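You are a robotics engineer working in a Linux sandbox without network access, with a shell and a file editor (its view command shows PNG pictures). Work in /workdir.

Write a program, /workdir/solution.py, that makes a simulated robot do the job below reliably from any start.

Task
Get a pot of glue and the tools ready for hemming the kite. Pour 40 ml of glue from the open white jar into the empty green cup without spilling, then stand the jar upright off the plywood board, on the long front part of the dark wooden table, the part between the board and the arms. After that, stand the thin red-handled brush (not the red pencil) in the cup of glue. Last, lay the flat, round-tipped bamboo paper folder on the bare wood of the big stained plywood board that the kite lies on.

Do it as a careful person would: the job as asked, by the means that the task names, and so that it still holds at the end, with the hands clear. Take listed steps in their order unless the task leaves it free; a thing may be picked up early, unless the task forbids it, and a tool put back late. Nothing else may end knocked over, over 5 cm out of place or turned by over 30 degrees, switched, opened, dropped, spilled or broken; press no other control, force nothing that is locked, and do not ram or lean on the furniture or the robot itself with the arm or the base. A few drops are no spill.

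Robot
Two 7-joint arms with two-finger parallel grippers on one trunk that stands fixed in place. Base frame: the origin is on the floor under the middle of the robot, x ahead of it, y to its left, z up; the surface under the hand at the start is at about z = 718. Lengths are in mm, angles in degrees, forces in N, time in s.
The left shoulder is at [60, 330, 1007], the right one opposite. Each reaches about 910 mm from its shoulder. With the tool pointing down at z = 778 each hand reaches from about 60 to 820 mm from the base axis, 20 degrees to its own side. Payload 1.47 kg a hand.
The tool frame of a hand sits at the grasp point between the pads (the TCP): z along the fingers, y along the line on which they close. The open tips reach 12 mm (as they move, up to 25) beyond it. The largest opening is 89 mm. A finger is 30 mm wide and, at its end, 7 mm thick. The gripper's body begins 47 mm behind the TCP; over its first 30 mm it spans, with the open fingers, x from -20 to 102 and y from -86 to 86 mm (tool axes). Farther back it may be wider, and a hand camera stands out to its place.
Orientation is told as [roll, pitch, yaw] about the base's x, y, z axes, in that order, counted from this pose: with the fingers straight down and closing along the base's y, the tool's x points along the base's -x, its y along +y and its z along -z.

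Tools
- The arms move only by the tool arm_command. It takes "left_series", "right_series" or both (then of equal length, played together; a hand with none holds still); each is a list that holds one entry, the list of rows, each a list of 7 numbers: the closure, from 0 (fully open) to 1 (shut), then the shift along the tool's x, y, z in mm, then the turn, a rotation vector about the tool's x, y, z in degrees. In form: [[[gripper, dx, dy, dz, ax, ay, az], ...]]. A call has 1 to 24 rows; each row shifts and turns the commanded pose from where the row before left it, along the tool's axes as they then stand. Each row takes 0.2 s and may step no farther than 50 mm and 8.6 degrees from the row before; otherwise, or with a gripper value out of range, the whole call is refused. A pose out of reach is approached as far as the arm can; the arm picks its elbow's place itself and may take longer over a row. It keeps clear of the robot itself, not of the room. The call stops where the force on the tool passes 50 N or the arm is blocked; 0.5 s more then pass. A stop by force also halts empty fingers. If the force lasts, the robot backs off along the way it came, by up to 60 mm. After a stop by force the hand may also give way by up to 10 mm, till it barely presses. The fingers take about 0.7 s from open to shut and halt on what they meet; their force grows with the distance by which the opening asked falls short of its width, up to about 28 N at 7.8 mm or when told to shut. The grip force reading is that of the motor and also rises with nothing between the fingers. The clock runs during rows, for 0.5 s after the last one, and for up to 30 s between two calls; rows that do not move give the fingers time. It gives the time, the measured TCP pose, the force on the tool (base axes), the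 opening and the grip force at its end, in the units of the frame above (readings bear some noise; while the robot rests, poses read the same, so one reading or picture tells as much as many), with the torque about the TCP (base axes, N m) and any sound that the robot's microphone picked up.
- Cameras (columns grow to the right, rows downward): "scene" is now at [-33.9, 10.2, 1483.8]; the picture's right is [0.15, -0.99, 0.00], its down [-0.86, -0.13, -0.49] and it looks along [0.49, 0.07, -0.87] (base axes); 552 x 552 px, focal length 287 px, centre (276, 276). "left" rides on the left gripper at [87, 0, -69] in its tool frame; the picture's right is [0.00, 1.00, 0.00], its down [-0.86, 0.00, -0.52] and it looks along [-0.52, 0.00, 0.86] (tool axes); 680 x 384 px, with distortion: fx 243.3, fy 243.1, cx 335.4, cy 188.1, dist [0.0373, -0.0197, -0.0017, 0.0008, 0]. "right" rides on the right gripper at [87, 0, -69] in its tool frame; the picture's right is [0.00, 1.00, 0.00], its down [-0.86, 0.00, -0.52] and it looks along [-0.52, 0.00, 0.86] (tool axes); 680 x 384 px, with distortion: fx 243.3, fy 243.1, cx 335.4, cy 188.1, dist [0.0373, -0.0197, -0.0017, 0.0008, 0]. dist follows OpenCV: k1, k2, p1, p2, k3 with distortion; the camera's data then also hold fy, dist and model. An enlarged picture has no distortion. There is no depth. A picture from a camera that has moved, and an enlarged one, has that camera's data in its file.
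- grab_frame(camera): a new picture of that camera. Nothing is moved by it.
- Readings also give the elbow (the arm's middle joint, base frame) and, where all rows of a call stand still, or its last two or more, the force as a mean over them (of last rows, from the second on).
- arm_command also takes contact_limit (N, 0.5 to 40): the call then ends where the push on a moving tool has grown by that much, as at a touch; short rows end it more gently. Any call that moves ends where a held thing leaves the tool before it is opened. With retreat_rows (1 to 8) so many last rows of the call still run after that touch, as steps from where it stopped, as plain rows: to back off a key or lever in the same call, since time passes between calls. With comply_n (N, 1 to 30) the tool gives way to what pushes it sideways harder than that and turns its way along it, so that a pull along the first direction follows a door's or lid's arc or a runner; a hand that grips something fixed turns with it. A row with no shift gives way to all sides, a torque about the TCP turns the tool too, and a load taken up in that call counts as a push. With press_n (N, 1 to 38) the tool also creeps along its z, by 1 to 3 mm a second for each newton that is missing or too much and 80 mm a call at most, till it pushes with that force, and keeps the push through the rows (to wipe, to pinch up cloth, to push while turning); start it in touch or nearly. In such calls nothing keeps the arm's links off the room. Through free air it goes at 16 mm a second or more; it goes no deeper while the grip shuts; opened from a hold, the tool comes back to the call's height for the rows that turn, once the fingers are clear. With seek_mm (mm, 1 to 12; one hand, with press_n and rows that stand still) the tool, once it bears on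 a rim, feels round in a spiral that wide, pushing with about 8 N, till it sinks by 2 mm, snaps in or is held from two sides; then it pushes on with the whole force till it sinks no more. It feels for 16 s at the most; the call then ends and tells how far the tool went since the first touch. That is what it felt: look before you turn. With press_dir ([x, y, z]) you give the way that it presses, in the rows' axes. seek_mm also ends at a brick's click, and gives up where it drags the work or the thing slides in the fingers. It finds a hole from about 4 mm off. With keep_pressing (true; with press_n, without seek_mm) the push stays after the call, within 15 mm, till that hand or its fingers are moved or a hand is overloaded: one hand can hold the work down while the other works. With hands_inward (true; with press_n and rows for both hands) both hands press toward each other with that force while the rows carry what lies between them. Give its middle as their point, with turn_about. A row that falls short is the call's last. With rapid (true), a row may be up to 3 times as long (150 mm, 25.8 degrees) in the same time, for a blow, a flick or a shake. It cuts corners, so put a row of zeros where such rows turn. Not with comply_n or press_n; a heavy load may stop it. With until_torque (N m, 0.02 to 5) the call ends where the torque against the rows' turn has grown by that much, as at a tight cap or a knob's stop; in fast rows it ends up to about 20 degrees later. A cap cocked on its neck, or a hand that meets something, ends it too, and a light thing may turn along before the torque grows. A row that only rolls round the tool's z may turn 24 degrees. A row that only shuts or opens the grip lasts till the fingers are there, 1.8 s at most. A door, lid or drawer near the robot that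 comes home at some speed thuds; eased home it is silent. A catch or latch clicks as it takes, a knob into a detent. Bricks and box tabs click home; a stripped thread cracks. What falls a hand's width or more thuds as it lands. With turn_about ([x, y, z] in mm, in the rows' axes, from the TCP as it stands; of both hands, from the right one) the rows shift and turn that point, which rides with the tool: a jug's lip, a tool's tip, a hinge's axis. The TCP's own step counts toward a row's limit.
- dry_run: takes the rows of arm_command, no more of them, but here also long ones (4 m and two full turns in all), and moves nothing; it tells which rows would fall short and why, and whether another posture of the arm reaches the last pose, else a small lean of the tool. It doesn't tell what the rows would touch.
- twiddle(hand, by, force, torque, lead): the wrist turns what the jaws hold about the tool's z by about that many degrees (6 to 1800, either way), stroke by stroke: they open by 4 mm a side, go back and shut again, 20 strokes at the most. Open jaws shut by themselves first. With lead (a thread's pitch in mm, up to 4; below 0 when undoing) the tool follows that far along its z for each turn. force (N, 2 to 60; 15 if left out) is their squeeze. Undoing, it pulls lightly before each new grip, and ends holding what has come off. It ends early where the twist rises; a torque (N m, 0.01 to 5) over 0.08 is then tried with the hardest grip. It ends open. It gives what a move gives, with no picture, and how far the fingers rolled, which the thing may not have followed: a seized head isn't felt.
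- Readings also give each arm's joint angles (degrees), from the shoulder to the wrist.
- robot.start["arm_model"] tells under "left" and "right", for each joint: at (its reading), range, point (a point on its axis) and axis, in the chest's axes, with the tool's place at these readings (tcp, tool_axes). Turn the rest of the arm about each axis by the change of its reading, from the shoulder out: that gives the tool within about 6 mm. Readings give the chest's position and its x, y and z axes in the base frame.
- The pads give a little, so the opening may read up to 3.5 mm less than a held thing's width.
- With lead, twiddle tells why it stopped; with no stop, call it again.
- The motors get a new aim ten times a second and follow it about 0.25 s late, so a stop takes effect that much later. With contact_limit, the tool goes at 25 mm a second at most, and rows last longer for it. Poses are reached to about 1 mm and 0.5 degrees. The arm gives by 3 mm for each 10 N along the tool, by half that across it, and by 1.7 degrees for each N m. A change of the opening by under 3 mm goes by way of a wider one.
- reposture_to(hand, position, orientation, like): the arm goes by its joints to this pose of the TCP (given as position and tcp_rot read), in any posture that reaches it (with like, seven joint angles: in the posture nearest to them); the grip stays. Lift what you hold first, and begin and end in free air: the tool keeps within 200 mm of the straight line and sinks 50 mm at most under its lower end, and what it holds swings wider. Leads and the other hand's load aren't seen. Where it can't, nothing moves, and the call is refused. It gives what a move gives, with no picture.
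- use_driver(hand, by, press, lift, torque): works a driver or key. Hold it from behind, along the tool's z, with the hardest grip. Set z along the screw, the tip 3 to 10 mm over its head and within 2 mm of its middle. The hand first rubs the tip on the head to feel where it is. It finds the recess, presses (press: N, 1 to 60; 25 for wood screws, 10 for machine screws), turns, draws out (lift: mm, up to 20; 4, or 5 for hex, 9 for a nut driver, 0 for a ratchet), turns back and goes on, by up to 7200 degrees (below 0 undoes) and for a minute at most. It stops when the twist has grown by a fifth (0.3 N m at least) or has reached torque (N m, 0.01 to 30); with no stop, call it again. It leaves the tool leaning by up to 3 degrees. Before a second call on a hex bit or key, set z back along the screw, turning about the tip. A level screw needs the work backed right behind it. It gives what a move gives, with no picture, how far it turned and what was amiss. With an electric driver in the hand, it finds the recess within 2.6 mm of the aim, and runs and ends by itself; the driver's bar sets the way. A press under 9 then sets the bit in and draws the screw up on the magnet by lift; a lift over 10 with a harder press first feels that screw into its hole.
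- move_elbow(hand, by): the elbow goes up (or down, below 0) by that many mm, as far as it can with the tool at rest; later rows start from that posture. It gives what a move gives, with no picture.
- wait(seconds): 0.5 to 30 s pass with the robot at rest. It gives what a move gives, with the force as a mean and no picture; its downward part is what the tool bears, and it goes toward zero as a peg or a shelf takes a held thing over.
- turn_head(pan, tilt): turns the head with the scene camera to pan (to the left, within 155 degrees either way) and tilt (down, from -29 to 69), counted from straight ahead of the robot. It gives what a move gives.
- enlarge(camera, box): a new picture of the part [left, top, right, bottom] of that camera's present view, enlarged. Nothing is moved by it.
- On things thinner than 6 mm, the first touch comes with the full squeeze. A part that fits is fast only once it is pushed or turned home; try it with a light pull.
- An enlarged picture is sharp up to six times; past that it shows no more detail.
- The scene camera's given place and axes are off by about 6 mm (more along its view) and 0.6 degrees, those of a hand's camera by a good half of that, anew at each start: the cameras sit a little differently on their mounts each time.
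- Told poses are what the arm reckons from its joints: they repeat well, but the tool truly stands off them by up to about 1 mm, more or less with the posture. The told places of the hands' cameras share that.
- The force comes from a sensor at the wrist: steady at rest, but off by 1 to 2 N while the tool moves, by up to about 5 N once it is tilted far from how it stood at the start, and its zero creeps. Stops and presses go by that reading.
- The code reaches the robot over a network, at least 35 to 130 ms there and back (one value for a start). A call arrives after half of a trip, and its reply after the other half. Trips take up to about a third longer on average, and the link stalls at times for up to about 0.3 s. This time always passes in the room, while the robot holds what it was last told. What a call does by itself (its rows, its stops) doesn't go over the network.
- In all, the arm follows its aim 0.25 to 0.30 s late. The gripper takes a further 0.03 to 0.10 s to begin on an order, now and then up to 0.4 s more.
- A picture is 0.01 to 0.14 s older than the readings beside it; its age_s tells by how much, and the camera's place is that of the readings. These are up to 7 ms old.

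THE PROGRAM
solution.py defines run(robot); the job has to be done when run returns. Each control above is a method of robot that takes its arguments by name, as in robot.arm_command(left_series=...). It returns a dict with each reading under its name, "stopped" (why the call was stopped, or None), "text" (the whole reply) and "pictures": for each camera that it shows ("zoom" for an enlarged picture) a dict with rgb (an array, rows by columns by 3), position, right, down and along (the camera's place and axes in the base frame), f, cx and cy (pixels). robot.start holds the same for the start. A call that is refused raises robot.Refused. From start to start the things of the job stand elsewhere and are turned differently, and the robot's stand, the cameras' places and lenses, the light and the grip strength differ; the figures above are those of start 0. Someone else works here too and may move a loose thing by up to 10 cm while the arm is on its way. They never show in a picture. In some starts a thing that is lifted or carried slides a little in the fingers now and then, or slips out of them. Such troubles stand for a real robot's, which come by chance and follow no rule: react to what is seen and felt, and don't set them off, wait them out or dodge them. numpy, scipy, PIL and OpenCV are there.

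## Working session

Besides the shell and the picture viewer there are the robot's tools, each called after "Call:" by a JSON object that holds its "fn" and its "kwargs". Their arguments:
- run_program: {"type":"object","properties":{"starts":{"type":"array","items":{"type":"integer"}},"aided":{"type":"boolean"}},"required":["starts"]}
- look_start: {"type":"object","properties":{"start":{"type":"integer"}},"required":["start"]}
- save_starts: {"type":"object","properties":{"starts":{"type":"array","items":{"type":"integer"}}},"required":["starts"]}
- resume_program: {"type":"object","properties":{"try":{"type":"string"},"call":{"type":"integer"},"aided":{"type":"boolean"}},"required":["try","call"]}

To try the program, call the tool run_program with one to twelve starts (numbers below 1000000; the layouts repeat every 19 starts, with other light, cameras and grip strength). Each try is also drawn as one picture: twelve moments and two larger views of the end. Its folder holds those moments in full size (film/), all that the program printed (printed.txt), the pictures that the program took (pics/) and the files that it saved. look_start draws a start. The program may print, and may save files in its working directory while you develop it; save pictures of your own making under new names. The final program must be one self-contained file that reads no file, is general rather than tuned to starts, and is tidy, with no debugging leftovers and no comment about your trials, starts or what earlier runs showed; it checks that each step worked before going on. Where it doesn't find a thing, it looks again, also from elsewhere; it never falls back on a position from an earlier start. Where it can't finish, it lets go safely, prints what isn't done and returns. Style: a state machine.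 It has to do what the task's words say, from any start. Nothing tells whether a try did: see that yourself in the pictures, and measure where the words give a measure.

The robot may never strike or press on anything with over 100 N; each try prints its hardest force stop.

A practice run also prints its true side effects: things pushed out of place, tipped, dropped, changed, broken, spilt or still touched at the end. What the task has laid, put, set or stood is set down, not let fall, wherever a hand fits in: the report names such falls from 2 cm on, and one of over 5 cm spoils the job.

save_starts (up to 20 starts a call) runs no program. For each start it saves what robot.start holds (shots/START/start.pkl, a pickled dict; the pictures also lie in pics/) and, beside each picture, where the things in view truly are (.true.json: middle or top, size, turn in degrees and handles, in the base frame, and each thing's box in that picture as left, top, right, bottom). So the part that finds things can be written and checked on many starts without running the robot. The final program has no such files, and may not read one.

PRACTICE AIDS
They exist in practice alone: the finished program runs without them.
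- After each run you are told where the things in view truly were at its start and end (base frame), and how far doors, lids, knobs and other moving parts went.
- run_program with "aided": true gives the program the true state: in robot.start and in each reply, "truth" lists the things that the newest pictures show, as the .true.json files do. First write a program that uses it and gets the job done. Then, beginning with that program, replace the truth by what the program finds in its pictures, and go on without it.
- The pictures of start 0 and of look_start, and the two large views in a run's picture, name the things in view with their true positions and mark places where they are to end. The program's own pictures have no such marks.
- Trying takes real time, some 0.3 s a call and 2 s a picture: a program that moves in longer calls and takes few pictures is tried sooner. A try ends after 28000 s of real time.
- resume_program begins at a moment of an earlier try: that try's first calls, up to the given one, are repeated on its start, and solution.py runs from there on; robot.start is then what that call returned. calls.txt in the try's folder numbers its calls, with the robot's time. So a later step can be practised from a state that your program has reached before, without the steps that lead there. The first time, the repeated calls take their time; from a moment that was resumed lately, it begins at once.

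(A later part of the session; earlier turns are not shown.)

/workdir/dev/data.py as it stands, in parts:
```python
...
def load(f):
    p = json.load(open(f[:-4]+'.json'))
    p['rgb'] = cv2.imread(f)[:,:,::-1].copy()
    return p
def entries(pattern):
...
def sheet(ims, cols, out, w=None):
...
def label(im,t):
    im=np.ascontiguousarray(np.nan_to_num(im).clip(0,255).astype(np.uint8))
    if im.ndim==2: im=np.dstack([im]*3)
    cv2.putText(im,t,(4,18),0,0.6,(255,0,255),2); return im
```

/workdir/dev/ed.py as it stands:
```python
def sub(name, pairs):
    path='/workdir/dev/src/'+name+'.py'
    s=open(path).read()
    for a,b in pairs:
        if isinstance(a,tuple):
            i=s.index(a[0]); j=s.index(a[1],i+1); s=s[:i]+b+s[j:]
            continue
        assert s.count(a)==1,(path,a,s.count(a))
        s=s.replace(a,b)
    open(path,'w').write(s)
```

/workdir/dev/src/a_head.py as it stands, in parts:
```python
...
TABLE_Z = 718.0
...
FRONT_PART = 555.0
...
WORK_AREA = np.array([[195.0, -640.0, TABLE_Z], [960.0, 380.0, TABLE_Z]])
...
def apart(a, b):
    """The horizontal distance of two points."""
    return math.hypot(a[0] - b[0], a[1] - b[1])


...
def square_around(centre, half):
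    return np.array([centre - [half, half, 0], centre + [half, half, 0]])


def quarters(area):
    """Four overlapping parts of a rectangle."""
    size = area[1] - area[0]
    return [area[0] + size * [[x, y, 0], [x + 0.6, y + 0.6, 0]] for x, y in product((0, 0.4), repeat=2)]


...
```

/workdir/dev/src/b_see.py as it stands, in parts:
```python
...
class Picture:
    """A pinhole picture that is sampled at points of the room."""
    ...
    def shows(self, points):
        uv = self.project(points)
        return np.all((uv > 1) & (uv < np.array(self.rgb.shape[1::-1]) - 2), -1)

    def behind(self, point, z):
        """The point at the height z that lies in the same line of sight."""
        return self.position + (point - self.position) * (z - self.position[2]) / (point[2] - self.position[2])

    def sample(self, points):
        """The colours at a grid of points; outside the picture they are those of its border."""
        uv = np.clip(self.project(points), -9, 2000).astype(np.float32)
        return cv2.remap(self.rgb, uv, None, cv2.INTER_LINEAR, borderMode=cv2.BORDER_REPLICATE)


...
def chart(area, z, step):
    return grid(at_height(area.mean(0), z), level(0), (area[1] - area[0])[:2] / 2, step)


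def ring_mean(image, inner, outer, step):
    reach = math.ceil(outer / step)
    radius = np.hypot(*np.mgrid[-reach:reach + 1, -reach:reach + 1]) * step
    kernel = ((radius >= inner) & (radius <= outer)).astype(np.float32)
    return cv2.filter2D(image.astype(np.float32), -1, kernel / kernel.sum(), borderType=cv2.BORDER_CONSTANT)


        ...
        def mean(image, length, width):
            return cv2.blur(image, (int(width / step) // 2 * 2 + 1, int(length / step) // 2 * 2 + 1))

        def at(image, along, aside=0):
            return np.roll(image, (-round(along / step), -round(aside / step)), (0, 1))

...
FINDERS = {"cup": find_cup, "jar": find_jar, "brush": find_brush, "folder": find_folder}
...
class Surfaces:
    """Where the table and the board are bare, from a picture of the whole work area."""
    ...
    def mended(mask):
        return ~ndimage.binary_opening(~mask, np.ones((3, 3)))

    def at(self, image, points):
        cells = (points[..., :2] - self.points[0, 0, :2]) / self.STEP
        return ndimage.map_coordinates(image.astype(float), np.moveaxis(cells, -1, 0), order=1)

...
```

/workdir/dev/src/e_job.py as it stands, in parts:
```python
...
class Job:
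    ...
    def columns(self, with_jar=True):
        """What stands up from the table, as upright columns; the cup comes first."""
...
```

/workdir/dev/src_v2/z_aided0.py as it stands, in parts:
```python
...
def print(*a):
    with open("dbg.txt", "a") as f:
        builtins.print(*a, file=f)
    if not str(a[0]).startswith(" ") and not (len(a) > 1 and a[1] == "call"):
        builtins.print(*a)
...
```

View /workdir/pics/m.png

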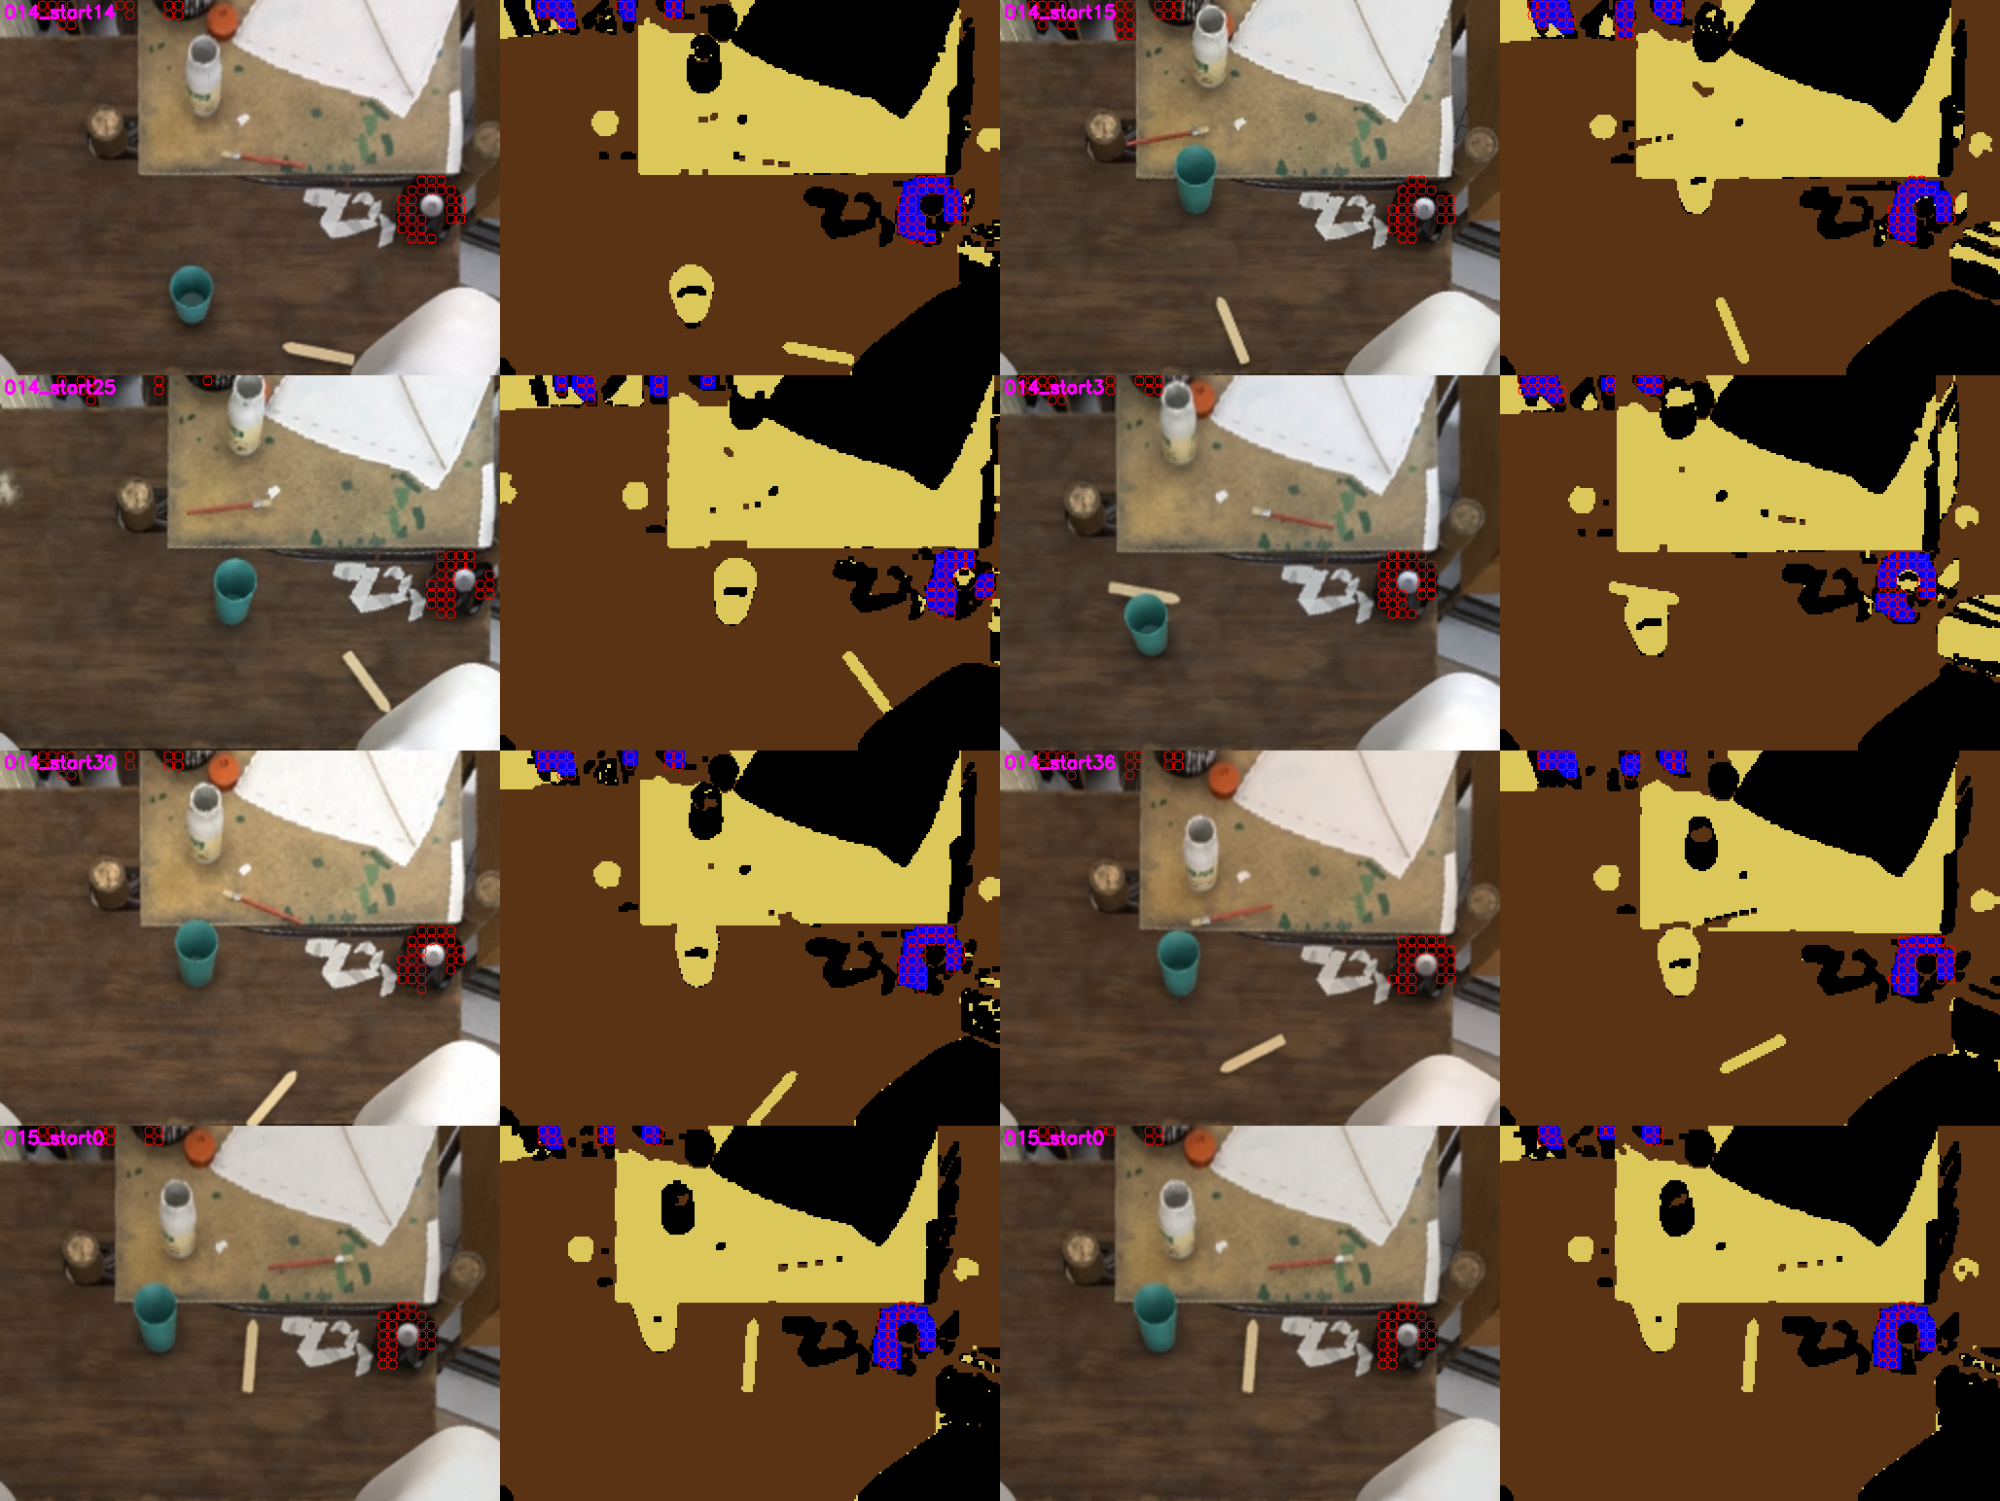

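```bash
cd /workdir; python3 - <<'E'
import sys; sys.path.insert(0,'dev')
from ed import sub
sub('b_see',[
('''        wood = seen & (red > 0) & (red < 0.5) & (yellow > 0.13) & (yellow < 0.7)
''','''        tan = seen & (red > 0) & (red < 0.5) & (yellow > 0.13) & (yellow < 0.7) & (light > 1.55)
'''),
('self.mended(wood & (light > 1.55) | self.stain)','self.mended(tan | self.stain)'),
('''        self.black = ndimage.binary_opening(seen & (light < 0.5), np.ones((7, 7)))
''','''        self.black = ndimage.binary_opening(seen & (light < 0.5), np.ones((7, 7)))
        discs, count = ndimage.label((ring_mean(tan, 0, 20, self.STEP) > 0.76)
                                     & (ring_mean(self.table, 32, 44, self.STEP) > 0.75))
        self.posts = [picture.behind(self.points[discs == k + 1].mean(0), TABLE_Z + 40) for k in range(count)]
'''),
(('        """Black things, which may','    def is_on_table'),'''        """The trestles' posts and black things, which may stand up from the table, as upright columns."""
        black = [(x, y, 10, TABLE_Z + 45) for x, y, _ in self.points[::5, ::5][self.black[::5, ::5]]]
        return black + [(x, y, 40, top) for x, y, top in self.posts]

'''),
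])
E
python3 - <<'E'
import sys; sys.path.insert(0,'/workdir/dev')
from data import *
exec(''.join(open('/workdir/dev/src/'+n+'.py').read() for n in ('a_head','b_see','c_arm','d_plan')))
for e in entries('01[0-5]*'):
    if e['camera']=='scene' and e['state']=='SURVEY' and e['k']==1 and e['done'] in (0,3):
        try: S=Surfaces(Picture(load(e['file'])))
        except Exception as x: print(x); continue
        yb=e['truth']['board']['top'][1]
        print(e['run'],e['done'],[(round(p[0]),round(p[1]-yb)) for p in S.posts],end=' | ')
E
```

```text
010_start20 0 [(678, 414)] | 010_start20 3 [(677, 414)] | 010_start21 0 [(678, 400)] | 010_start21 3 [(677, 401)] | 010_start23 0 [(363, -96), (674, 393)] | 010_start23 3 [(363, -96), (673, 393)] | 010_start24 0 [(681, 385)] | 010_start24 3 [(682, 384)] | 010_start25 0 [(679, 380)] | 010_start25 3 [(680, 380)] | 010_start25 3 [(680, 380)] | 010_start25 3 [(680, 380)] | 010_start26 0 [(692, 398)] | 010_start26 3 [(692, 398)] | 010_start28 0 [(646, -346), (678, 407)] | 010_start28 3 [(646, -347), (677, 407)] | 010_start30 0 [(644, -354), (672, 385)] | 010_start30 3 [(673, 384)] | 010_start30 3 [(673, 385)] | 010_start30 3 [(672, 385)] | 010_start32 0 [(645, -338), (684, 414)] | 010_start32 3 [(645, -337), (685, 412)] | 010_start33 0 [(677, 395)] | 010_start33 3 [(677, 395)] | 010_start36 0 [(619, -347), (665, 385)] | 010_start36 0 [(619, -347), (665, 385)] | 010_start37 0 [(652, -375), (700, 396)] | 010_start37 3 [(486, 122), (652, -376), (700, 396)] | 010_start37 3 [(653, -376), (698, 396)] | 012_start0 0 [(636, -367), (673, 385)] | 012_start10 0 [(637, -368), (676, 391)] | 012_start21 0 [(678, 400)] | 012_start3 0 [(641, -363), (670, 383)] | 013_start0 0 [(673, 386)] | 013_start3 0 [(669, 383)] | 014_start14 0 [(674, 388)] |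 014_start15 0 [(635, -343), (666, 392)] | 014_start25 0 [(679, 379)] | 014_start3 0 [(670, 383)] | 014_start30 0 [(671, 385)] | 014_start36 0 [(620, -347), (666, 384)] | 014_start36 3 [(622, -347), (666, 385)] | 015_start0 0 [(673, 386)] | 015_start0 0 [(673, 386)] | 015_start0 0 [(637, -360), (673, 386)] | 015_start2 0 [(665, 388)] | 015_start2 0 [(664, 387)] | 015_start25 0 [(679, 379)] | 015_start3 0 [(670, 383)] | 015_start3 0 [(669, 383)] | 
```

```bash
cd /workdir; python3 - <<'E'
import sys; sys.path.insert(0,'dev')
from ed import sub
sub('b_see',[
(('        discs, count = ndimage.label(','        self.posts ='),'''        disc = (ring_mean(tan, 0, 20, self.STEP) > 0.85) & (ring_mean(self.table, 32, 44, self.STEP) > 0.75)
        discs, count = ndimage.label(disc & (self.points[..., 0] > FRONT_PART))
''')])
E
python3 - <<'E'
import sys; sys.path.insert(0,'/workdir/dev')
from data import *
exec(''.join(open('/workdir/dev/src/'+n+'.py').read() for n in ('a_head','b_see','c_arm','d_plan')))
for e in entries('01[0-5]*'):
    if e['camera']=='scene' and e['state']=='SURVEY' and e['k']==1 and e['done'] in (0,3):
        S=Surfaces(Picture(load(e['file'])))
        yb=e['truth']['board']['top'][1]
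        print([(round(p[0]),round(p[1]-yb)) for p in S.posts],end=' | ')
E
(timeout 550 python3 dev/t5.py brush 1 200 100 40 > /tmp/a.txt 2>&1 &) ; timeout 250 python3 dev/t5.py jar 1 120 100 40; python3 dev/t4.py 0 0; cat /tmp/a.txt
```

```text
[(676, 413)] | [(676, 413)] | [(676, 401)] | [(676, 401)] | [(674, 392)] | [(673, 391)] | [(682, 385)] | [(682, 385)] | [(679, 380)] | [(679, 380)] | [(679, 380)] | [(679, 380)] | [(691, 399)] | [(691, 399)] | [(648, -343), (677, 407)] | [(676, 407)] | [(673, 384)] | [(672, 385)] | [(673, 384)] | [(673, 384)] | [(646, -337), (683, 414)] | [(646, -336), (684, 414)] | [(677, 395)] | [(677, 395)] | [(619, -348), (665, 385)] | [(619, -348), (665, 385)] | [(654, -375), (699, 395)] | [(655, -375), (699, 395)] | [(653, -377), (698, 395)] | [(673, 384)] | [(638, -370), (676, 390)] | [(676, 401)] | [(669, 383)] | [(673, 386)] | [(669, 383)] | [(673, 389)] | [(667, 392)] | [(678, 379)] | [(670, 383)] | [(672, 384)] | [(620, -348), (665, 385)] | [(622, -348), (666, 385)] | [(673, 386)] | [(673, 386)] | [(673, 386)] | [(665, 387)] | [(664, 387)] | [(679, 379)] | [(669, 383)] | [(669, 383)] | POST 8 -230.0 left [829.  48.] 1 33
POST 15 -230.0 left [849.  28.] -2 31
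POST 5 -230.0 left [841.  15.] 3 32
POST 10 -180.0 left [630.  67.] 6 40
POST 15 -230.0 left [849.  24.] 0 32
13 yb -230.0 at [911. -44.] -74 cup [519. -26.] KKKPPKPKK/ccKccKcKP/ 0.5
2 yb -280.0 at [659. -73.] -156 cup [564. -68.] ccccccccc/ccccccPcc/ 0.1
3 yb -180.0 at [882.  -6.] 90 cup [417.  80.] KKKPPKPKK/KKKPcKcKK/ 0.5
POST 18 -180.0 right [740. 112.] 9 28
9 yb -230.0 at [861.  23.] -19 cup [525.  17.] KKKPPKcKK/KcKPcKcOK/ 1.2
15 yb -230.0 at [876.   7.] -33 cup [555. -23.] KKKPPKcKK/KKKccKcKK/ 0.3
5 yb -230.0 at [905. -65.] -82 cup [557. -12.] KKKPPKPKK/ccKccKcKP/ 0.4
jar bad 6 of 120 time q50/90/max [0.1  0.11 5.  ]
```

```bash
cd /workdir; cat /tmp/a.txt; cat > dev/p3.py <<'E'
import sys; sys.path.insert(0,'/workdir/dev')
from data import *
exec(''.join(open('/workdir/dev/src/'+n+'.py').read() for n in ('a_head','b_see','c_arm','d_plan')))
N=Counter(); ims=[]
for e in entries(sys.argv[1]):
    if (e['camera']=='scene' and e['state']=='SURVEY' and e['k']>=1) or (e['state'].startswith('TAKE') and e['k']==0):
        P=Picture(load(e['file']))
        if e['camera']=='scene' and e['k']>1 and np.random.rand()>0.3: continue
        for area in quarters(WORK_AREA):
            if P.shows(chart(area,720,20)).mean()<0.3: continue
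            for name,f in FINDERS.items():
                r=f(P,area); t=e['truth'][name]; N[name]+=1
                if r is not None and (t is None or apart(r.at,t['centre'])>45):
                    print(e['run'],e['n'],e['camera'],e['done'],name,r.at.round(),t and t['centre'],flush=True)
                    ims.append(label(P.sample(chart(square_around(r.at,120),r.at[2],0.8))[::-1,::-1],name))
print(N)
if ims: sheet(ims[:24],6,'/workdir/pics/m.png')
E
timeout 560 python3 dev/p3.py '01[45]*'
```

```text
014_start14 5 scene 0 folder [ 654. -133.  725.] [230.0, -267.0, 721.0]
014_start14 5 scene 0 folder [ 655. -133.  725.] [230.0, -267.0, 721.0]
014_start14 11 right 0 folder [636.  32. 725.] [230.0, -267.0, 721.0]
014_start14 11 right 0 folder [ 740. -152.  725.] [230.0, -267.0, 721.0]
014_start14 11 right 0 folder [ 747. -160.  725.] [230.0, -267.0, 721.0]
014_start14 88 scene 2 folder [ 654. -133.  725.] [230.0, -267.0, 721.0]
014_start14 88 scene 2 folder [ 655. -133.  725.] [230.0, -267.0, 721.0]
014_start14 96 right 2 folder [ 249. -207.  725.] [230.0, -267.0, 721.0]
014_start14 96 right 2 folder [ 250. -208.  725.] [230.0, -267.0, 721.0]
014_start14 96 right 2 folder [655. -78. 725.] [230.0, -267.0, 721.0]
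014_start14 96 right 2 folder [671.  80. 725.] [230.0, -267.0, 721.0]
014_start14 115 scene 2 folder [659. -82. 725.] [230.0, -267.0, 721.0]
014_start14 115 scene 2 folder [930.  71. 725.] [230.0, -267.0, 721.0]
014_start14 119 scene 2 folder [ 662. -153.  725.] [230.0, -267.0, 721.0]
014_start14 119 scene 2 folder [658. -80. 725.] [230.0, -267.0, 721.0]
014_start14 123 right 2 folder [ 246. -186.  725.] [230.0, -267.0, 721.0]
014_start14 123 right 2 folder [ 245. -187.  725.] [230.0, -267.0, 721.0]
014_start14 123 right 2 folder [ 651. -630.  725.] [230.0, -267.0, 721.0]
014_start14 150 scene 2 folder [661. -77. 725.] [230.0, -267.0, 721.0]
014_start14 150 scene 2 folder [939.  77. 725.] [230.0, -267.0, 721.0]
014_start14 157 left 3 folder [ 611. -607.  725.] [230.0, -267.0, 721.0]
014_start14 179 scene 4 folder [ 661. -152.  725.] [654.0, -51.0, 723.0]
014_start14 179 scene 4 brush [356.  40. 724.] [312.0, 12.0, 794.0]
014_start14 179 scene 4 folder [653.  50. 725.] [654.0, -51.0, 723.0]
014_start15 5 scene 0 brush [927. -87. 724.] [682.0, 33.0, 723.0]
014_start15 5 scene 0 folder [ 606. -592.  725.] [280.0, -97.0, 721.0]
014_start15 5 scene 0 folder [908.   5. 725.] [280.0, -97.0, 721.0]
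014_start15 11 right 0 folder [656. -77. 725.] [280.0, -97.0, 721.0]
014_start15 11 right 0 folder [655. -78. 725.] [280.0, -97.0, 721.0]
014_start15 11 right 0 folder [775.  49. 725.] [280.0, -97.0, 721.0]
014_start15 76 scene 2 folder [ 606. -592.  725.] [280.0, -97.0, 721.0]
014_start15 76 scene 2 folder [882. 380. 725.] [280.0, -97.0, 721.0]
014_start15 84 left 2 folder [ 621. -607.  725.] [280.0, -97.0, 721.0]
014_start15 84 left 2 folder [ 696. -116.  725.] [280.0, -97.0, 721.0]
014_start15 94 scene 2 folder [ 606. -592.  725.] [280.0, -97.0, 721.0]
014_start15 94 scene 2 folder [882. 380. 725.] [280.0, -97.0, 721.0]
014_start15 95 scene 2 folder [662.  71. 725.] [280.0, -97.0, 721.0]
014_start15 96 scene 2 folder [542. 164. 725.] [280.0, -97.0, 721.0]
014_start15 99 scene 2 folder [ 653. -143.  725.] [280.0, -97.0, 721.0]
014_start15 99 scene 2 folder [882. 380. 725.] [280.0, -97.0, 721.0]
014_start15 123 left 2 folder [ 683. -478.  725.] [280.0, -97.0, 721.0]
014_start15 123 left 2 folder [656. -73. 725.] [280.0, -97.0, 721.0]
014_start15 151 scene 2 folder [ 607. -591.  725.] [280.0, -97.0, 721.0]
014_start15 151 scene 2 folder [883. 382. 725.] [280.0, -97.0, 721.0]
014_start15 153 scene 2 folder [543. 166. 725.] [280.0, -97.0, 721.0]
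014_start15 180 scene 4 folder [ 608. -592.  725.] [674.0, -237.0, 723.0]
014_start15 180 scene 4 folder [ 654. -143.  725.] [674.0, -237.0, 723.0]
014_start25 5 scene 0 folder [ 545. -191.  725.] [322.0, -359.0, 721.0]
014_start25 5 scene 0 folder [ 564. -632.  725.] [322.0, -359.0, 721.0]
014_start25 5 scene 0 folder [ 758. -132.  725.] [322.0, -359.0, 721.0]
014_start25 11 right 0 folder [ 649. -161.  725.] [322.0, -359.0, 721.0]
014_start25 11 right 0 folder [ 944. -181.  725.] [322.0, -359.0, 721.0]
014_start25 11 right 0 folder [881. -15. 725.] [322.0, -359.0, 721.0]
014_start25 85 scene 1 folder [ 545. -191.  725.] [322.0, -359.0, 721.0]
014_start25 85 scene 1 folder [ 563. -632.  725.] [322.0, -359.0, 721.0]
014_start25 85 scene 1 folder [673.  11. 725.] [322.0, -359.0, 721.0]
014_start25 86 scene 1 folder [ 638. -175.  725.] [322.0, -359.0, 721.0]
014_start25 89 scene 1 folder [ 573. -630.  725.] [322.0, -359.0, 721.0]
014_start25 89 scene 1 folder [ 665. -138.  725.] [322.0, -359.0, 721.0]
014_start25 90 scene 1 folder [ 651. -241.  725.] [322.0, -359.0, 721.0]
014_start25 90 scene 1 folder [ 665. -137.  725.] [322.0, -359.0, 721.0]
014_start25 90 scene 1 folder [673.   6. 725.] [322.0, -359.0, 721.0]
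014_start25 115 scene 1 folder [ 638. -175.  725.] [322.0, -359.0, 721.0]
014_start25 117 scene 1 folder [ 544. -190.  725.] [322.0, -359.0, 721.0]
014_start25 117 scene 1 folder [ 544. -190.  725.] [322.0, -359.0, 721.0]
014_start25 117 scene 1 folder [ 665. -214.  725.] [322.0, -359.0, 721.0]
014_start25 117 scene 1 folder [673.  10. 725.] [322.0, -359.0, 721.0]
014_start25 142 scene 1 jar [ 468. -362.  719.] [465.0, 121.0, 752.0]
014_start25 142 scene 1 folder [655.  -6. 725.] [322.0, -359.0, 721.0]
014_start25 142 scene 1 folder [ 564. -632.  725.] [322.0, -359.0, 721.0]
014_start25 142 scene 1 folder [800.  11. 725.] [322.0, -359.0, 721.0]
014_start25 147 scene 1 folder [ 571. -630.  725.] [322.0, -359.0, 721.0]
014_start25 147 scene 1 folder [ 665. -137.  725.] [322.0, -359.0, 721.0]
014_start25 148 scene 1 folder [ 652. -241.  725.] [322.0, -359.0, 721.0]
014_start25 148 scene 1 folder [ 665. -216.  725.] [322.0, -359.0, 721.0]
014_start25 148 scene 1 folder [674.  10. 725.] [322.0, -359.0, 721.0]
014_start25 174 scene 1 folder [ 544. -190.  725.] [322.0, -359.0, 721.0]
014_start25 174 scene 1 folder [ 572. -629.  725.] [322.0, -359.0, 721.0]
014_start25 174 scene 1 folder [ 666. -138.  725.] [322.0, -359.0, 721.0]
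014_start25 176 scene 1 folder [ 569. -630.  725.] [322.0, -359.0, 721.0]
014_start25 176 scene 1 folder [ 639. -166.  725.] [322.0, -359.0, 721.0]
014_start25 203 scene 1 folder [ 544. -190.  725.] [322.0, -359.0, 721.0]
014_start25 203 scene 1 folder [ 572. -629.  725.] [322.0, -359.0, 721.0]
014_start25 203 scene 1 folder [ 666. -138.  725.] [322.0, -359.0, 721.0]
014_start25 229 scene 1 jar [ 468. -362.  719.] [465.0, 121.0, 752.0]
014_start25 229 scene 1 folder [655.  -6. 725.] [322.0, -359.0, 721.0]
014_start25 229 scene 1 folder [ 565. -632.  725.] [322.0, -359.0, 721.0]
014_start25 229 scene 1 folder [675.   9. 725.] [322.0, -359.0, 721.0]
014_start25 234 scene 1 folder [ 571. -630.  725.] [322.0, -359.0, 721.0]
014_start25 234 scene 1 folder [ 665. -138.  725.] [322.0, -359.0, 721.0]
014_start25 259 scene 1 folder [655. -10. 725.] [322.0, -359.0, 721.0]
014_start25 259 scene 1 folder [ 563. -632.  725.] [322.0, -359.0, 721.0]
014_start25 259 scene 1 folder [ 662. -203.  725.] [322.0, -359.0, 721.0]
014_start25 260 scene 1 folder [ 639. -183.  725.] [322.0, -359.0, 721.0]
014_start25 262 scene 1 folder [ 544. -190.  725.] [322.0, -359.0, 721.0]
014_start25 262 scene 1 folder [ 544. -190.  725.] [322.0, -359.0, 721.0]
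014_start25 262 scene 1 folder [ 666. -137.  725.] [322.0, -359.0, 721.0]
014_start25 262 scene 1 folder [673.  10. 725.] [322.0, -359.0, 721.0]
014_start25 287 scene 1 jar [ 468. -362.  719.] [465.0, 121.0, 752.0]
014_start25 287 scene 1 folder [655.  -6. 725.] [322.0, -359.0, 721.0]
014_start25 287 scene 1 folder [ 564. -632.  725.] [322.0, -359.0, 721.0]
014_start25 287 scene 1 folder [922. -29. 725.] [322.0, -359.0, 721.0]
014_start25 293 scene 1 folder [ 651. -241.  725.] [322.0, -359.0, 721.0]
014_start25 293 scene 1 folder [ 666. -137.  725.] [322.0, -359.0, 721.0]
014_start25 293 scene 1 folder [674.  10. 725.] [322.0, -359.0, 721.0]
014_start25 316 scene 1 jar [ 468. -362.  719.] [465.0, 121.0, 752.0]
014_start25 316 scene 1 folder [656.  -6. 725.] [322.0, -359.0, 721.0]
014_start25 316 scene 1 folder [921. -30. 725.] [322.0, -359.0, 721.0]
014_start25 316 scene 1 folder [921. -30. 725.] [322.0, -359.0, 721.0]
014_start25 317 scene 1 folder [ 545. -192.  725.] [322.0, -359.0, 721.0]
014_start25 317 scene 1 folder [ 570. -631.  725.] [322.0, -359.0, 721.0]
014_start25 317 scene 1 folder [ 665. -205.  725.] [322.0, -359.0, 721.0]
014_start25 319 scene 1 folder [ 544. -190.  725.] [322.0, -359.0, 721.0]
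014_start25 319 scene 1 folder [ 572. -629.  725.] [322.0, -359.0, 721.0]
014_start25 319 scene 1 folder [ 666. -138.  725.] [322.0, -359.0, 721.0]
014_start25 320 scene 1 folder [ 544. -190.  725.] [322.0, -359.0, 721.0]
014_start25 320 scene 1 folder [ 543. -190.  725.] [322.0, -359.0, 721.0]
014_start25 320 scene 1 folder [ 666. -137.  725.] [322.0, -359.0, 721.0]
014_start25 320 scene 1 folder [673.  10. 725.] [322.0, -359.0, 721.0]
014_start25 346 scene 1 folder [642. -20. 725.] [322.0, -359.0, 721.0]
014_start25 346 scene 1 folder [ 570. -631.  725.] [322.0, -359.0, 721.0]
014_start25 346 scene 1 folder [ 665. -205.  725.] [322.0, -359.0, 721.0]
014_start25 375 scene 1 folder [658.  -5. 725.] [322.0, -359.0, 721.0]
014_start25 375 scene 1 folder [ 571. -631.  725.] [322.0, -359.0, 721.0]
014_start25 375 scene 1 folder [ 663. -202.  725.] [322.0, -359.0, 721.0]
014_start25 377 scene 1 folder [ 544. -190.  725.] [322.0, -359.0, 721.0]
014_start25 377 scene 1 folder [ 572. -630.  725.] [322.0, -359.0, 721.0]
014_start25 377 scene 1 folder [ 666. -138.  725.] [322.0, -359.0, 721.0]
014_start25 380 scene 1 folder [ 652. -241.  725.] [322.0, -359.0, 721.0]
014_start25 380 scene 1 folder [ 664. -215.  725.] [322.0, -359.0, 721.0]
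014_start25 380 scene 1 folder [673.   6. 725.] [322.0, -359.0, 721.0]
014_start25 403 scene 1 jar [ 468. -362.  719.] [465.0, 121.0, 752.0]
014_start25 403 scene 1 folder [656.  -7. 725.] [322.0, -359.0, 721.0]
014_start25 403 scene 1 folder [ 564. -632.  725.] [322.0, -359.0, 721.0]
014_start25 403 scene 1 folder [920. -29. 725.] [322.0, -359.0, 721.0]
014_start25 407 scene 1 folder [ 544. -190.  725.] [322.0, -359.0, 721.0]
014_start25 407 scene 1 folder [640. -17. 725.] [322.0, -359.0, 721.0]
014_start25 407 scene 1 folder [ 665. -213.  725.] [322.0, -359.0, 721.0]
014_start25 407 scene 1 folder [ 669. -196.  725.] [322.0, -359.0, 721.0]
014_start25 408 scene 1 folder [ 571. -630.  725.] [322.0, -359.0, 721.0]
014_start25 408 scene 1 folder [ 665. -138.  725.] [322.0, -359.0, 721.0]
014_start25 434 scene 1 folder [ 639. -182.  725.] [322.0, -359.0, 721.0]
014_start25 461 scene 1 jar [ 470. -363.  719.] [465.0, 121.0, 752.0]
014_start25 461 scene 1 folder [655.  -6. 725.] [322.0, -359.0, 721.0]
014_start25 461 scene 1 folder [ 565. -632.  725.] [322.0, -359.0, 721.0]
014_start25 461 scene 1 folder [922. -29. 725.] [322.0, -359.0, 721.0]
014_start25 462 scene 1 folder [ 545. -192.  725.] [322.0, -359.0, 721.0]
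014_start25 462 scene 1 folder [ 565. -632.  725.] [322.0, -359.0, 721.0]
014_start25 462 scene 1 folder [673.   6. 725.] [322.0, -359.0, 721.0]
014_start25 465 scene 1 folder [641. -27. 725.] [322.0, -359.0, 721.0]
014_start25 465 scene 1 folder [656.  -9. 725.] [322.0, -359.0, 721.0]
014_start25 465 scene 1 folder [ 666. -137.  725.] [322.0, -359.0, 721.0]
014_start25 465 scene 1 folder [673.  10. 725.] [322.0, -359.0, 721.0]
014_start25 467 scene 1 folder [ 651. -241.  725.] [322.0, -359.0, 721.0]
014_start25 467 scene 1 folder [ 666. -137.  725.] [322.0, -359.0, 721.0]
014_start25 467 scene 1 folder [673.   6. 725.] [322.0, -359.0, 721.0]
014_start25 520 scene 1 folder [ 545. -192.  725.] [322.0, -359.0, 721.0]
014_start25 520 scene 1 folder [ 570. -631.  725.] [322.0, -359.0, 721.0]
014_start25 520 scene 1 folder [673.  11. 725.] [322.0, -359.0, 721.0]
014_start25 521 scene 1 folder [ 639. -183.  725.] [322.0, -359.0, 721.0]
014_start25 524 scene 1 folder [ 573. -630.  725.] [322.0, -359.0, 721.0]
014_start25 524 scene 1 folder [ 665. -138.  725.] [322.0, -359.0, 721.0]
014_start3 5 scene 0 jar [ 466. -269.  719.] [808.0, 20.0, 766.0]
014_start3 5 scene 0 folder [662. -82. 725.] [511.0, 93.0, 721.0]
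014_start3 5 scene 0 folder [ 658. -107.  725.] [511.0, 93.0, 721.0]
014_start3 7 scene 0 folder [715.  85. 725.] [511.0, 93.0, 721.0]
014_start3 72 scene 2 jar [ 466. -269.  719.] [323.0, 317.0, 764.0]
014_start3 72 scene 2 folder [662. -81. 725.] [511.0, 93.0, 721.0]
014_start3 72 scene 2 folder [655. -35. 725.] [511.0, 93.0, 721.0]
014_start3 80 right 2 folder [654. -94. 725.] [511.0, 93.0, 721.0]
014_start3 80 right 2 folder [690. -76. 725.] [511.0, 93.0, 721.0]
014_start3 107 scene 2 jar [ 465. -269.  719.] [323.0, 317.0, 764.0]
014_start3 107 scene 2 folder [659. -42. 725.] [511.0, 93.0, 721.0]
014_start3 107 scene 2 folder [659. -42. 725.] [511.0, 93.0, 721.0]
014_start3 114 right 3 folder [ 228. -128.  725.] [511.0, 93.0, 721.0]
014_start3 114 right 3 folder [ 684. -119.  725.] [511.0, 93.0, 721.0]
014_start3 135 scene 4 jar [ 465. -269.  719.] [323.0, 317.0, 764.0]
014_start3 135 scene 4 folder [ 652. -109.  725.] [674.0, -187.0, 723.0]
014_start3 135 scene 4 folder [ 652. -108.  725.] [674.0, -187.0, 723.0]
014_start30 5 scene 0 folder [ 562. -579.  725.] [239.0, -169.0, 721.0]
014_start30 5 scene 0 folder [889. 375. 725.] [239.0, -169.0, 721.0]
014_start30 6 scene 0 folder [631. 109. 725.] [239.0, -169.0, 721.0]
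014_start30 6 scene 0 folder [674.  80. 725.] [239.0, -169.0, 721.0]
014_start30 11 right 0 folder [648. -97. 725.] [239.0, -169.0, 721.0]
014_start30 11 right 0 folder [ 748. -166.  725.] [239.0, -169.0, 721.0]
014_start30 11 right 0 folder [741. -61. 725.] [239.0, -169.0, 721.0]
014_start30 68 scene 2 folder [ 541. -596.  725.] [239.0, -169.0, 721.0]
014_start30 68 scene 2 folder [889. 375. 725.] [239.0, -169.0, 721.0]
014_start30 70 scene 2 folder [468. 164. 725.] [239.0, -169.0, 721.0]
014_start30 76 right 2 folder [ 606. -113.  725.] [239.0, -169.0, 721.0]
014_start30 76 right 2 folder [641. 188. 725.] [239.0, -169.0, 721.0]
014_start30 76 right 2 folder [665. -83. 725.] [239.0, -169.0, 721.0]
014_start30 76 right 2 folder [901. -11. 725.] [239.0, -169.0, 721.0]
014_start30 95 scene 2 folder [ 564. -578.  725.] [239.0, -169.0, 721.0]
014_start30 95 scene 2 folder [889. 375. 725.] [239.0, -169.0, 721.0]
014_start30 103 right 2 folder [ 550. -571.  725.] [239.0, -169.0, 721.0]
014_start30 130 scene 2 folder [ 565. -578.  725.] [239.0, -169.0, 721.0]
014_start30 130 scene 2 folder [889. 375. 725.] [239.0, -169.0, 721.0]
014_start30 132 scene 2 folder [466. 163. 725.] [239.0, -169.0, 721.0]
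014_start30 137 right 3 folder [ 607. -397.  725.] [239.0, -169.0, 721.0]
014_start30 137 right 3 folder [ 758. -155.  725.] [239.0, -169.0, 721.0]
014_start30 159 scene 4 folder [ 565. -578.  725.] [674.0, -245.0, 723.0]
014_start30 159 scene 4 folder [ 656. -138.  725.] [674.0, -245.0, 723.0]
014_start36 5 scene 0 folder [655. -82. 725.] [338.0, -138.0, 721.0]
014_start36 5 scene 0 folder [655. -83. 725.] [338.0, -138.0, 721.0]
014_start36 6 scene 0 folder [653. -80. 725.] [338.0, -138.0, 721.0]
014_start36 7 scene 0 folder [812.  15. 725.] [338.0, -138.0, 721.0]
014_start36 11 right 0 folder [ 653. -198.  725.] [338.0, -138.0, 721.0]
014_start36 11 right 0 folder [ 664. -191.  725.] [338.0, -138.0, 721.0]
014_start36 11 right 0 folder [ 663. -191.  725.] [338.0, -138.0, 721.0]
014_start36 76 scene 2 folder [648. -72. 725.] [338.0, -138.0, 721.0]
014_start36 76 scene 2 folder [920.  66. 725.] [338.0, -138.0, 721.0]
014_start36 78 scene 2 folder [387. 225. 725.] [338.0, -138.0, 721.0]
014_start36 84 right 2 folder [700. -56. 725.] [338.0, -138.0, 721.0]
014_start36 84 right 2 folder [700. -55. 725.] [338.0, -138.0, 721.0]
014_start36 104 scene 2 folder [ 542. -564.  725.] [338.0, -138.0, 721.0]
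014_start36 104 scene 2 folder [920.  66. 725.] [338.0, -138.0, 721.0]
014_start36 105 scene 2 folder [647. -82. 725.] [338.0, -138.0, 721.0]
014_start36 105 scene 2 folder [647. -81. 725.] [338.0, -138.0, 721.0]
014_start36 108 scene 2 folder [ 592. -597.  725.] [338.0, -138.0, 721.0]
014_start36 108 scene 2 folder [ 648. -149.  725.] [338.0, -138.0, 721.0]
014_start36 110 scene 2 folder [ 363. -191.  725.] [338.0, -138.0, 721.0]
014_start36 110 scene 2 folder [ 592. -597.  725.] [338.0, -138.0, 721.0]
014_start36 110 scene 2 folder [647. -82. 725.] [338.0, -138.0, 721.0]
014_start36 114 right 2 folder [ 670. -384.  725.] [338.0, -138.0, 721.0]
014_start36 114 right 2 folder [947.  80. 725.] [338.0, -138.0, 721.0]
014_start36 141 scene 2 folder [650. -76. 725.] [338.0, -138.0, 721.0]
014_start36 141 scene 2 folder [649. -76. 725.] [338.0, -138.0, 721.0]
014_start36 148 right 3 folder [ 599. -471.  725.] [338.0, -138.0, 721.0]
014_start36 148 right 3 folder [650. -82. 725.] [338.0, -138.0, 721.0]
014_start36 166 scene 3 jar [ 254. -607.  719.] [417.0, 255.0, 764.0]
014_start36 166 scene 3 folder [648. -81. 725.] [407.0, -157.0, 721.0]
014_start36 166 scene 3 folder [647. -79. 725.] [407.0, -157.0, 721.0]
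014_start36 167 scene 3 folder [647. -81. 725.] [407.0, -157.0, 721.0]
014_start36 167 scene 3 folder [647. -82. 725.] [407.0, -157.0, 721.0]
014_start36 173 right 3 folder [ 746. -599.  725.] [407.0, -157.0, 721.0]
014_start36 173 right 3 folder [650. -86. 725.] [407.0, -157.0, 721.0]
014_start36 195 scene 4 folder [ 646. -150.  725.] [673.0, -236.0, 723.0]
014_start36 195 scene 4 folder [ 646. -150.  725.] [673.0, -236.0, 723.0]
014_start36 197 scene 4 folder [387. 225. 725.] [673.0, -236.0, 723.0]
015_start0 7 scene 0 folder [827.  67. 725.] [488.0, -126.0, 721.0]
015_start0 11 right 0 folder [657. -28. 725.] [488.0, -126.0, 721.0]
015_start0 11 right 0 folder [657. -28. 725.] [488.0, -126.0, 721.0]
015_start0 11 right 0 folder [664. 101. 725.] [488.0, -126.0, 721.0]
015_start0 36 scene 0 folder [652. -96. 725.] [488.0, -126.0, 721.0]
015_start0 36 scene 0 folder [655. -35. 725.] [488.0, -126.0, 721.0]
015_start0 37 scene 0 folder [827.  68. 725.] [488.0, -126.0, 721.0]
015_start0 41 right 0 folder [657. -28. 725.] [488.0, -126.0, 721.0]
015_start0 41 right 0 folder [657. -28. 725.] [488.0, -126.0, 721.0]
015_start0 41 right 0 folder [657. -29. 725.] [488.0, -126.0, 721.0]
015_start0 95 scene 0 folder [654. -36. 725.] [488.0, -126.0, 721.0]
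015_start0 95 scene 0 folder [655. -35. 725.] [488.0, -126.0, 721.0]
015_start0 96 scene 0 folder [829.  65. 725.] [488.0, -126.0, 721.0]
015_start0 100 right 0 folder [470.  48. 725.] [488.0, -126.0, 721.0]
015_start0 100 right 0 folder [ 729. -108.  725.] [488.0, -126.0, 721.0]
015_start0 100 right 0 folder [658. -27. 725.] [488.0, -126.0, 721.0]
015_start0 171 scene 2 folder [586. 152. 725.] [488.0, -126.0, 721.0]
015_start0 197 scene 2 folder [660. -79. 725.] [488.0, -126.0, 721.0]
015_start0 197 scene 2 folder [660. -79. 725.] [488.0, -126.0, 721.0]
015_start0 200 scene 2 folder [698. 120. 725.] [488.0, -126.0, 721.0]
015_start0 284 scene 2 folder [ 650. -103.  725.] [488.0, -126.0, 721.0]
015_start0 284 scene 2 folder [658. -32. 725.] [488.0, -126.0, 721.0]
015_start0 290 right 3 brush [950. -44. 724.] [545.0, 73.0, 794.0]
015_start0 290 right 3 brush [950. -44. 724.] [545.0, 73.0, 794.0]
015_start0 311 scene 4 folder [657. -32. 725.] [672.0, -207.0, 723.0]
015_start0 311 scene 4 folder [657. -36. 725.] [672.0, -207.0, 723.0]
015_start0 312 scene 4 folder [660. -80. 725.] [672.0, -207.0, 723.0]
015_start0 312 scene 4 folder [657. -33. 725.] [672.0, -207.0, 723.0]
015_start0 313 scene 4 folder [585. 152. 725.] [672.0, -207.0, 723.0]
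015_start2 5 scene 0 jar [ 458. -354.  719.] [728.0, -95.0, 766.0]
015_start2 5 scene 0 folder [ 549. -617.  725.] [465.0, -119.0, 721.0]
015_start2 5 scene 0 folder [657.  19. 725.] [465.0, -119.0, 721.0]
015_start2 11 right 0 folder [ 746. -216.  725.] [465.0, -119.0, 721.0]
015_start2 11 right 0 folder [ 746. -216.  725.] [465.0, -119.0, 721.0]
015_start2 39 scene 0 jar [ 458. -354.  719.] [710.0, -134.0, 766.0]
015_start2 39 scene 0 folder [ 549. -617.  725.] [465.0, -119.0, 721.0]
015_start2 39 scene 0 folder [ 508. -224.  725.] [465.0, -119.0, 721.0]
015_start2 45 right 0 folder [ 511. -213.  725.] [465.0, -119.0, 721.0]
015_start2 45 right 0 folder [846. -70. 725.] [465.0, -119.0, 721.0]
015_start2 45 right 0 folder [846. -70. 725.] [465.0, -119.0, 721.0]
015_start2 102 scene 2 jar [ 458. -354.  719.] [386.0, 123.0, 764.0]
015_start2 102 scene 2 folder [ 549. -617.  725.] [465.0, -119.0, 721.0]
015_start2 102 scene 2 folder [658.  21. 725.] [465.0, -119.0, 721.0]
015_start2 103 scene 2 folder [648.   8. 725.] [465.0, -119.0, 721.0]
015_start2 104 scene 2 folder [512. -35. 725.] [465.0, -119.0, 721.0]
015_start2 112 right 2 folder [ 640. -148.  725.] [465.0, -119.0, 721.0]
015_start2 112 right 2 folder [ 641. -148.  725.] [465.0, -119.0, 721.0]
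015_start2 112 right 2 folder [ 682. -168.  725.] [465.0, -119.0, 721.0]
015_start2 112 right 2 folder [786.  96. 725.] [465.0, -119.0, 721.0]
015_start2 139 scene 2 jar [ 459. -355.  719.] [386.0, 123.0, 764.0]
015_start2 139 scene 2 folder [ 549. -617.  725.] [465.0, -119.0, 721.0]
015_start2 139 scene 2 folder [782.  20. 725.] [465.0, -119.0, 721.0]
015_start2 140 scene 2 folder [645.  33. 725.] [465.0, -119.0, 721.0]
015_start2 159 right 3 folder [ 510. -217.  725.] [465.0, -119.0, 721.0]
015_start2 159 right 3 folder [ 508. -216.  725.] [465.0, -119.0, 721.0]
015_start2 180 scene 4 jar [ 459. -355.  719.] [386.0, 123.0, 764.0]
015_start2 180 scene 4 folder [ 549. -617.  725.] [694.0, -283.0, 723.0]
015_start2 180 scene 4 folder [ 652. -189.  725.] [694.0, -283.0, 723.0]
015_start2 180 scene 4 folder [683.   5. 725.] [694.0, -283.0, 723.0]
015_start2 182 scene 4 folder [560.  18. 725.] [694.0, -283.0, 723.0]
015_start25 5 scene 0 folder [644. -20. 725.] [322.0, -359.0, 721.0]
015_start25 5 scene 0 folder [ 567. -631.  725.] [322.0, -359.0, 721.0]
015_start25 5 scene 0 folder [668.   3. 725.] [322.0, -359.0, 721.0]
015_start25 7 scene 0 folder [741.  -7. 725.] [322.0, -359.0, 721.0]
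015_start25 11 right 0 folder [ 662. -186.  725.] [322.0, -359.0, 721.0]
015_start25 11 right 0 folder [ 944. -181.  725.] [322.0, -359.0, 721.0]
015_start25 11 right 0 folder [882. -16. 725.] [322.0, -359.0, 721.0]
015_start25 68 scene 2 folder [609. 147. 725.] [322.0, -359.0, 721.0]
015_start25 68 scene 2 folder [ 566. -631.  725.] [322.0, -359.0, 721.0]
015_start25 68 scene 2 folder [667.   3. 725.] [322.0, -359.0, 721.0]
015_start25 76 right 2 folder [ 641. -229.  725.] [322.0, -359.0, 721.0]
015_start25 76 right 2 folder [ 812. -557.  725.] [322.0, -359.0, 721.0]
015_start25 76 right 2 folder [ 640. -229.  725.] [322.0, -359.0, 721.0]
015_start25 92 scene 2 folder [609. 148. 725.] [322.0, -359.0, 721.0]
015_start25 92 scene 2 folder [ 567. -631.  725.] [322.0, -359.0, 721.0]
015_start25 92 scene 2 folder [668.   3. 725.] [322.0, -359.0, 721.0]
015_start25 93 scene 2 folder [ 639. -177.  725.] [322.0, -359.0, 721.0]
015_start25 100 left 2 folder [ 576. -220.  725.] [322.0, -359.0, 721.0]
015_start25 100 left 2 folder [ 576. -231.  725.] [322.0, -359.0, 721.0]
015_start25 100 left 2 folder [686. 142. 725.] [322.0, -359.0, 721.0]
015_start25 133 scene 2 folder [650.   4. 725.] [322.0, -359.0, 721.0]
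015_start25 133 scene 2 folder [ 572. -631.  725.] [322.0, -359.0, 721.0]
015_start25 133 scene 2 folder [609. 147. 725.] [322.0, -359.0, 721.0]
015_start3 5 scene 0 jar [ 466. -270.  719.] [808.0, 20.0, 766.0]
015_start3 5 scene 0 folder [653. -90. 725.] [511.0, 93.0, 721.0]
015_start3 5 scene 0 folder [655. -36. 725.] [511.0, 93.0, 721.0]
015_start3 38 scene 0 folder [653. -90. 725.] [511.0, 93.0, 721.0]
015_start3 38 scene 0 folder [656. -40. 725.] [511.0, 93.0, 721.0]
015_start3 40 scene 0 folder [841. 120. 725.] [511.0, 93.0, 721.0]
015_start3 116 scene 2 jar [ 466. -270.  719.] [296.0, 332.0, 764.0]
015_start3 116 scene 2 folder [653. -90. 725.] [511.0, 93.0, 721.0]
015_start3 116 scene 2 folder [655. -37. 725.] [511.0, 93.0, 721.0]
015_start3 126 right 2 folder [654. -94. 725.] [511.0, 93.0, 721.0]
015_start3 126 right 2 folder [690. -66. 725.] [511.0, 93.0, 721.0]
015_start3 145 scene 2 jar [ 466. -270.  719.] [296.0, 332.0, 764.0]
015_start3 145 scene 2 folder [ 652. -106.  725.] [511.0, 93.0, 721.0]
015_start3 145 scene 2 folder [ 651. -106.  725.] [511.0, 93.0, 721.0]
015_start3 153 right 2 folder [657. -98. 725.] [511.0, 93.0, 721.0]
015_start3 153 right 2 folder [ 654. -134.  725.] [511.0, 93.0, 721.0]
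015_start3 191 scene 2 folder [ 659. -108.  725.] [511.0, 93.0, 721.0]
015_start3 191 scene 2 folder [657. -31. 725.] [511.0, 93.0, 721.0]
015_start3 198 right 3 folder [244. -54. 725.] [511.0, 93.0, 721.0]
015_start3 198 right 3 folder [ 682. -118.  725.] [511.0, 93.0, 721.0]
Counter({'cup': 544, 'jar': 544, 'brush': 544, 'folder': 544})
```

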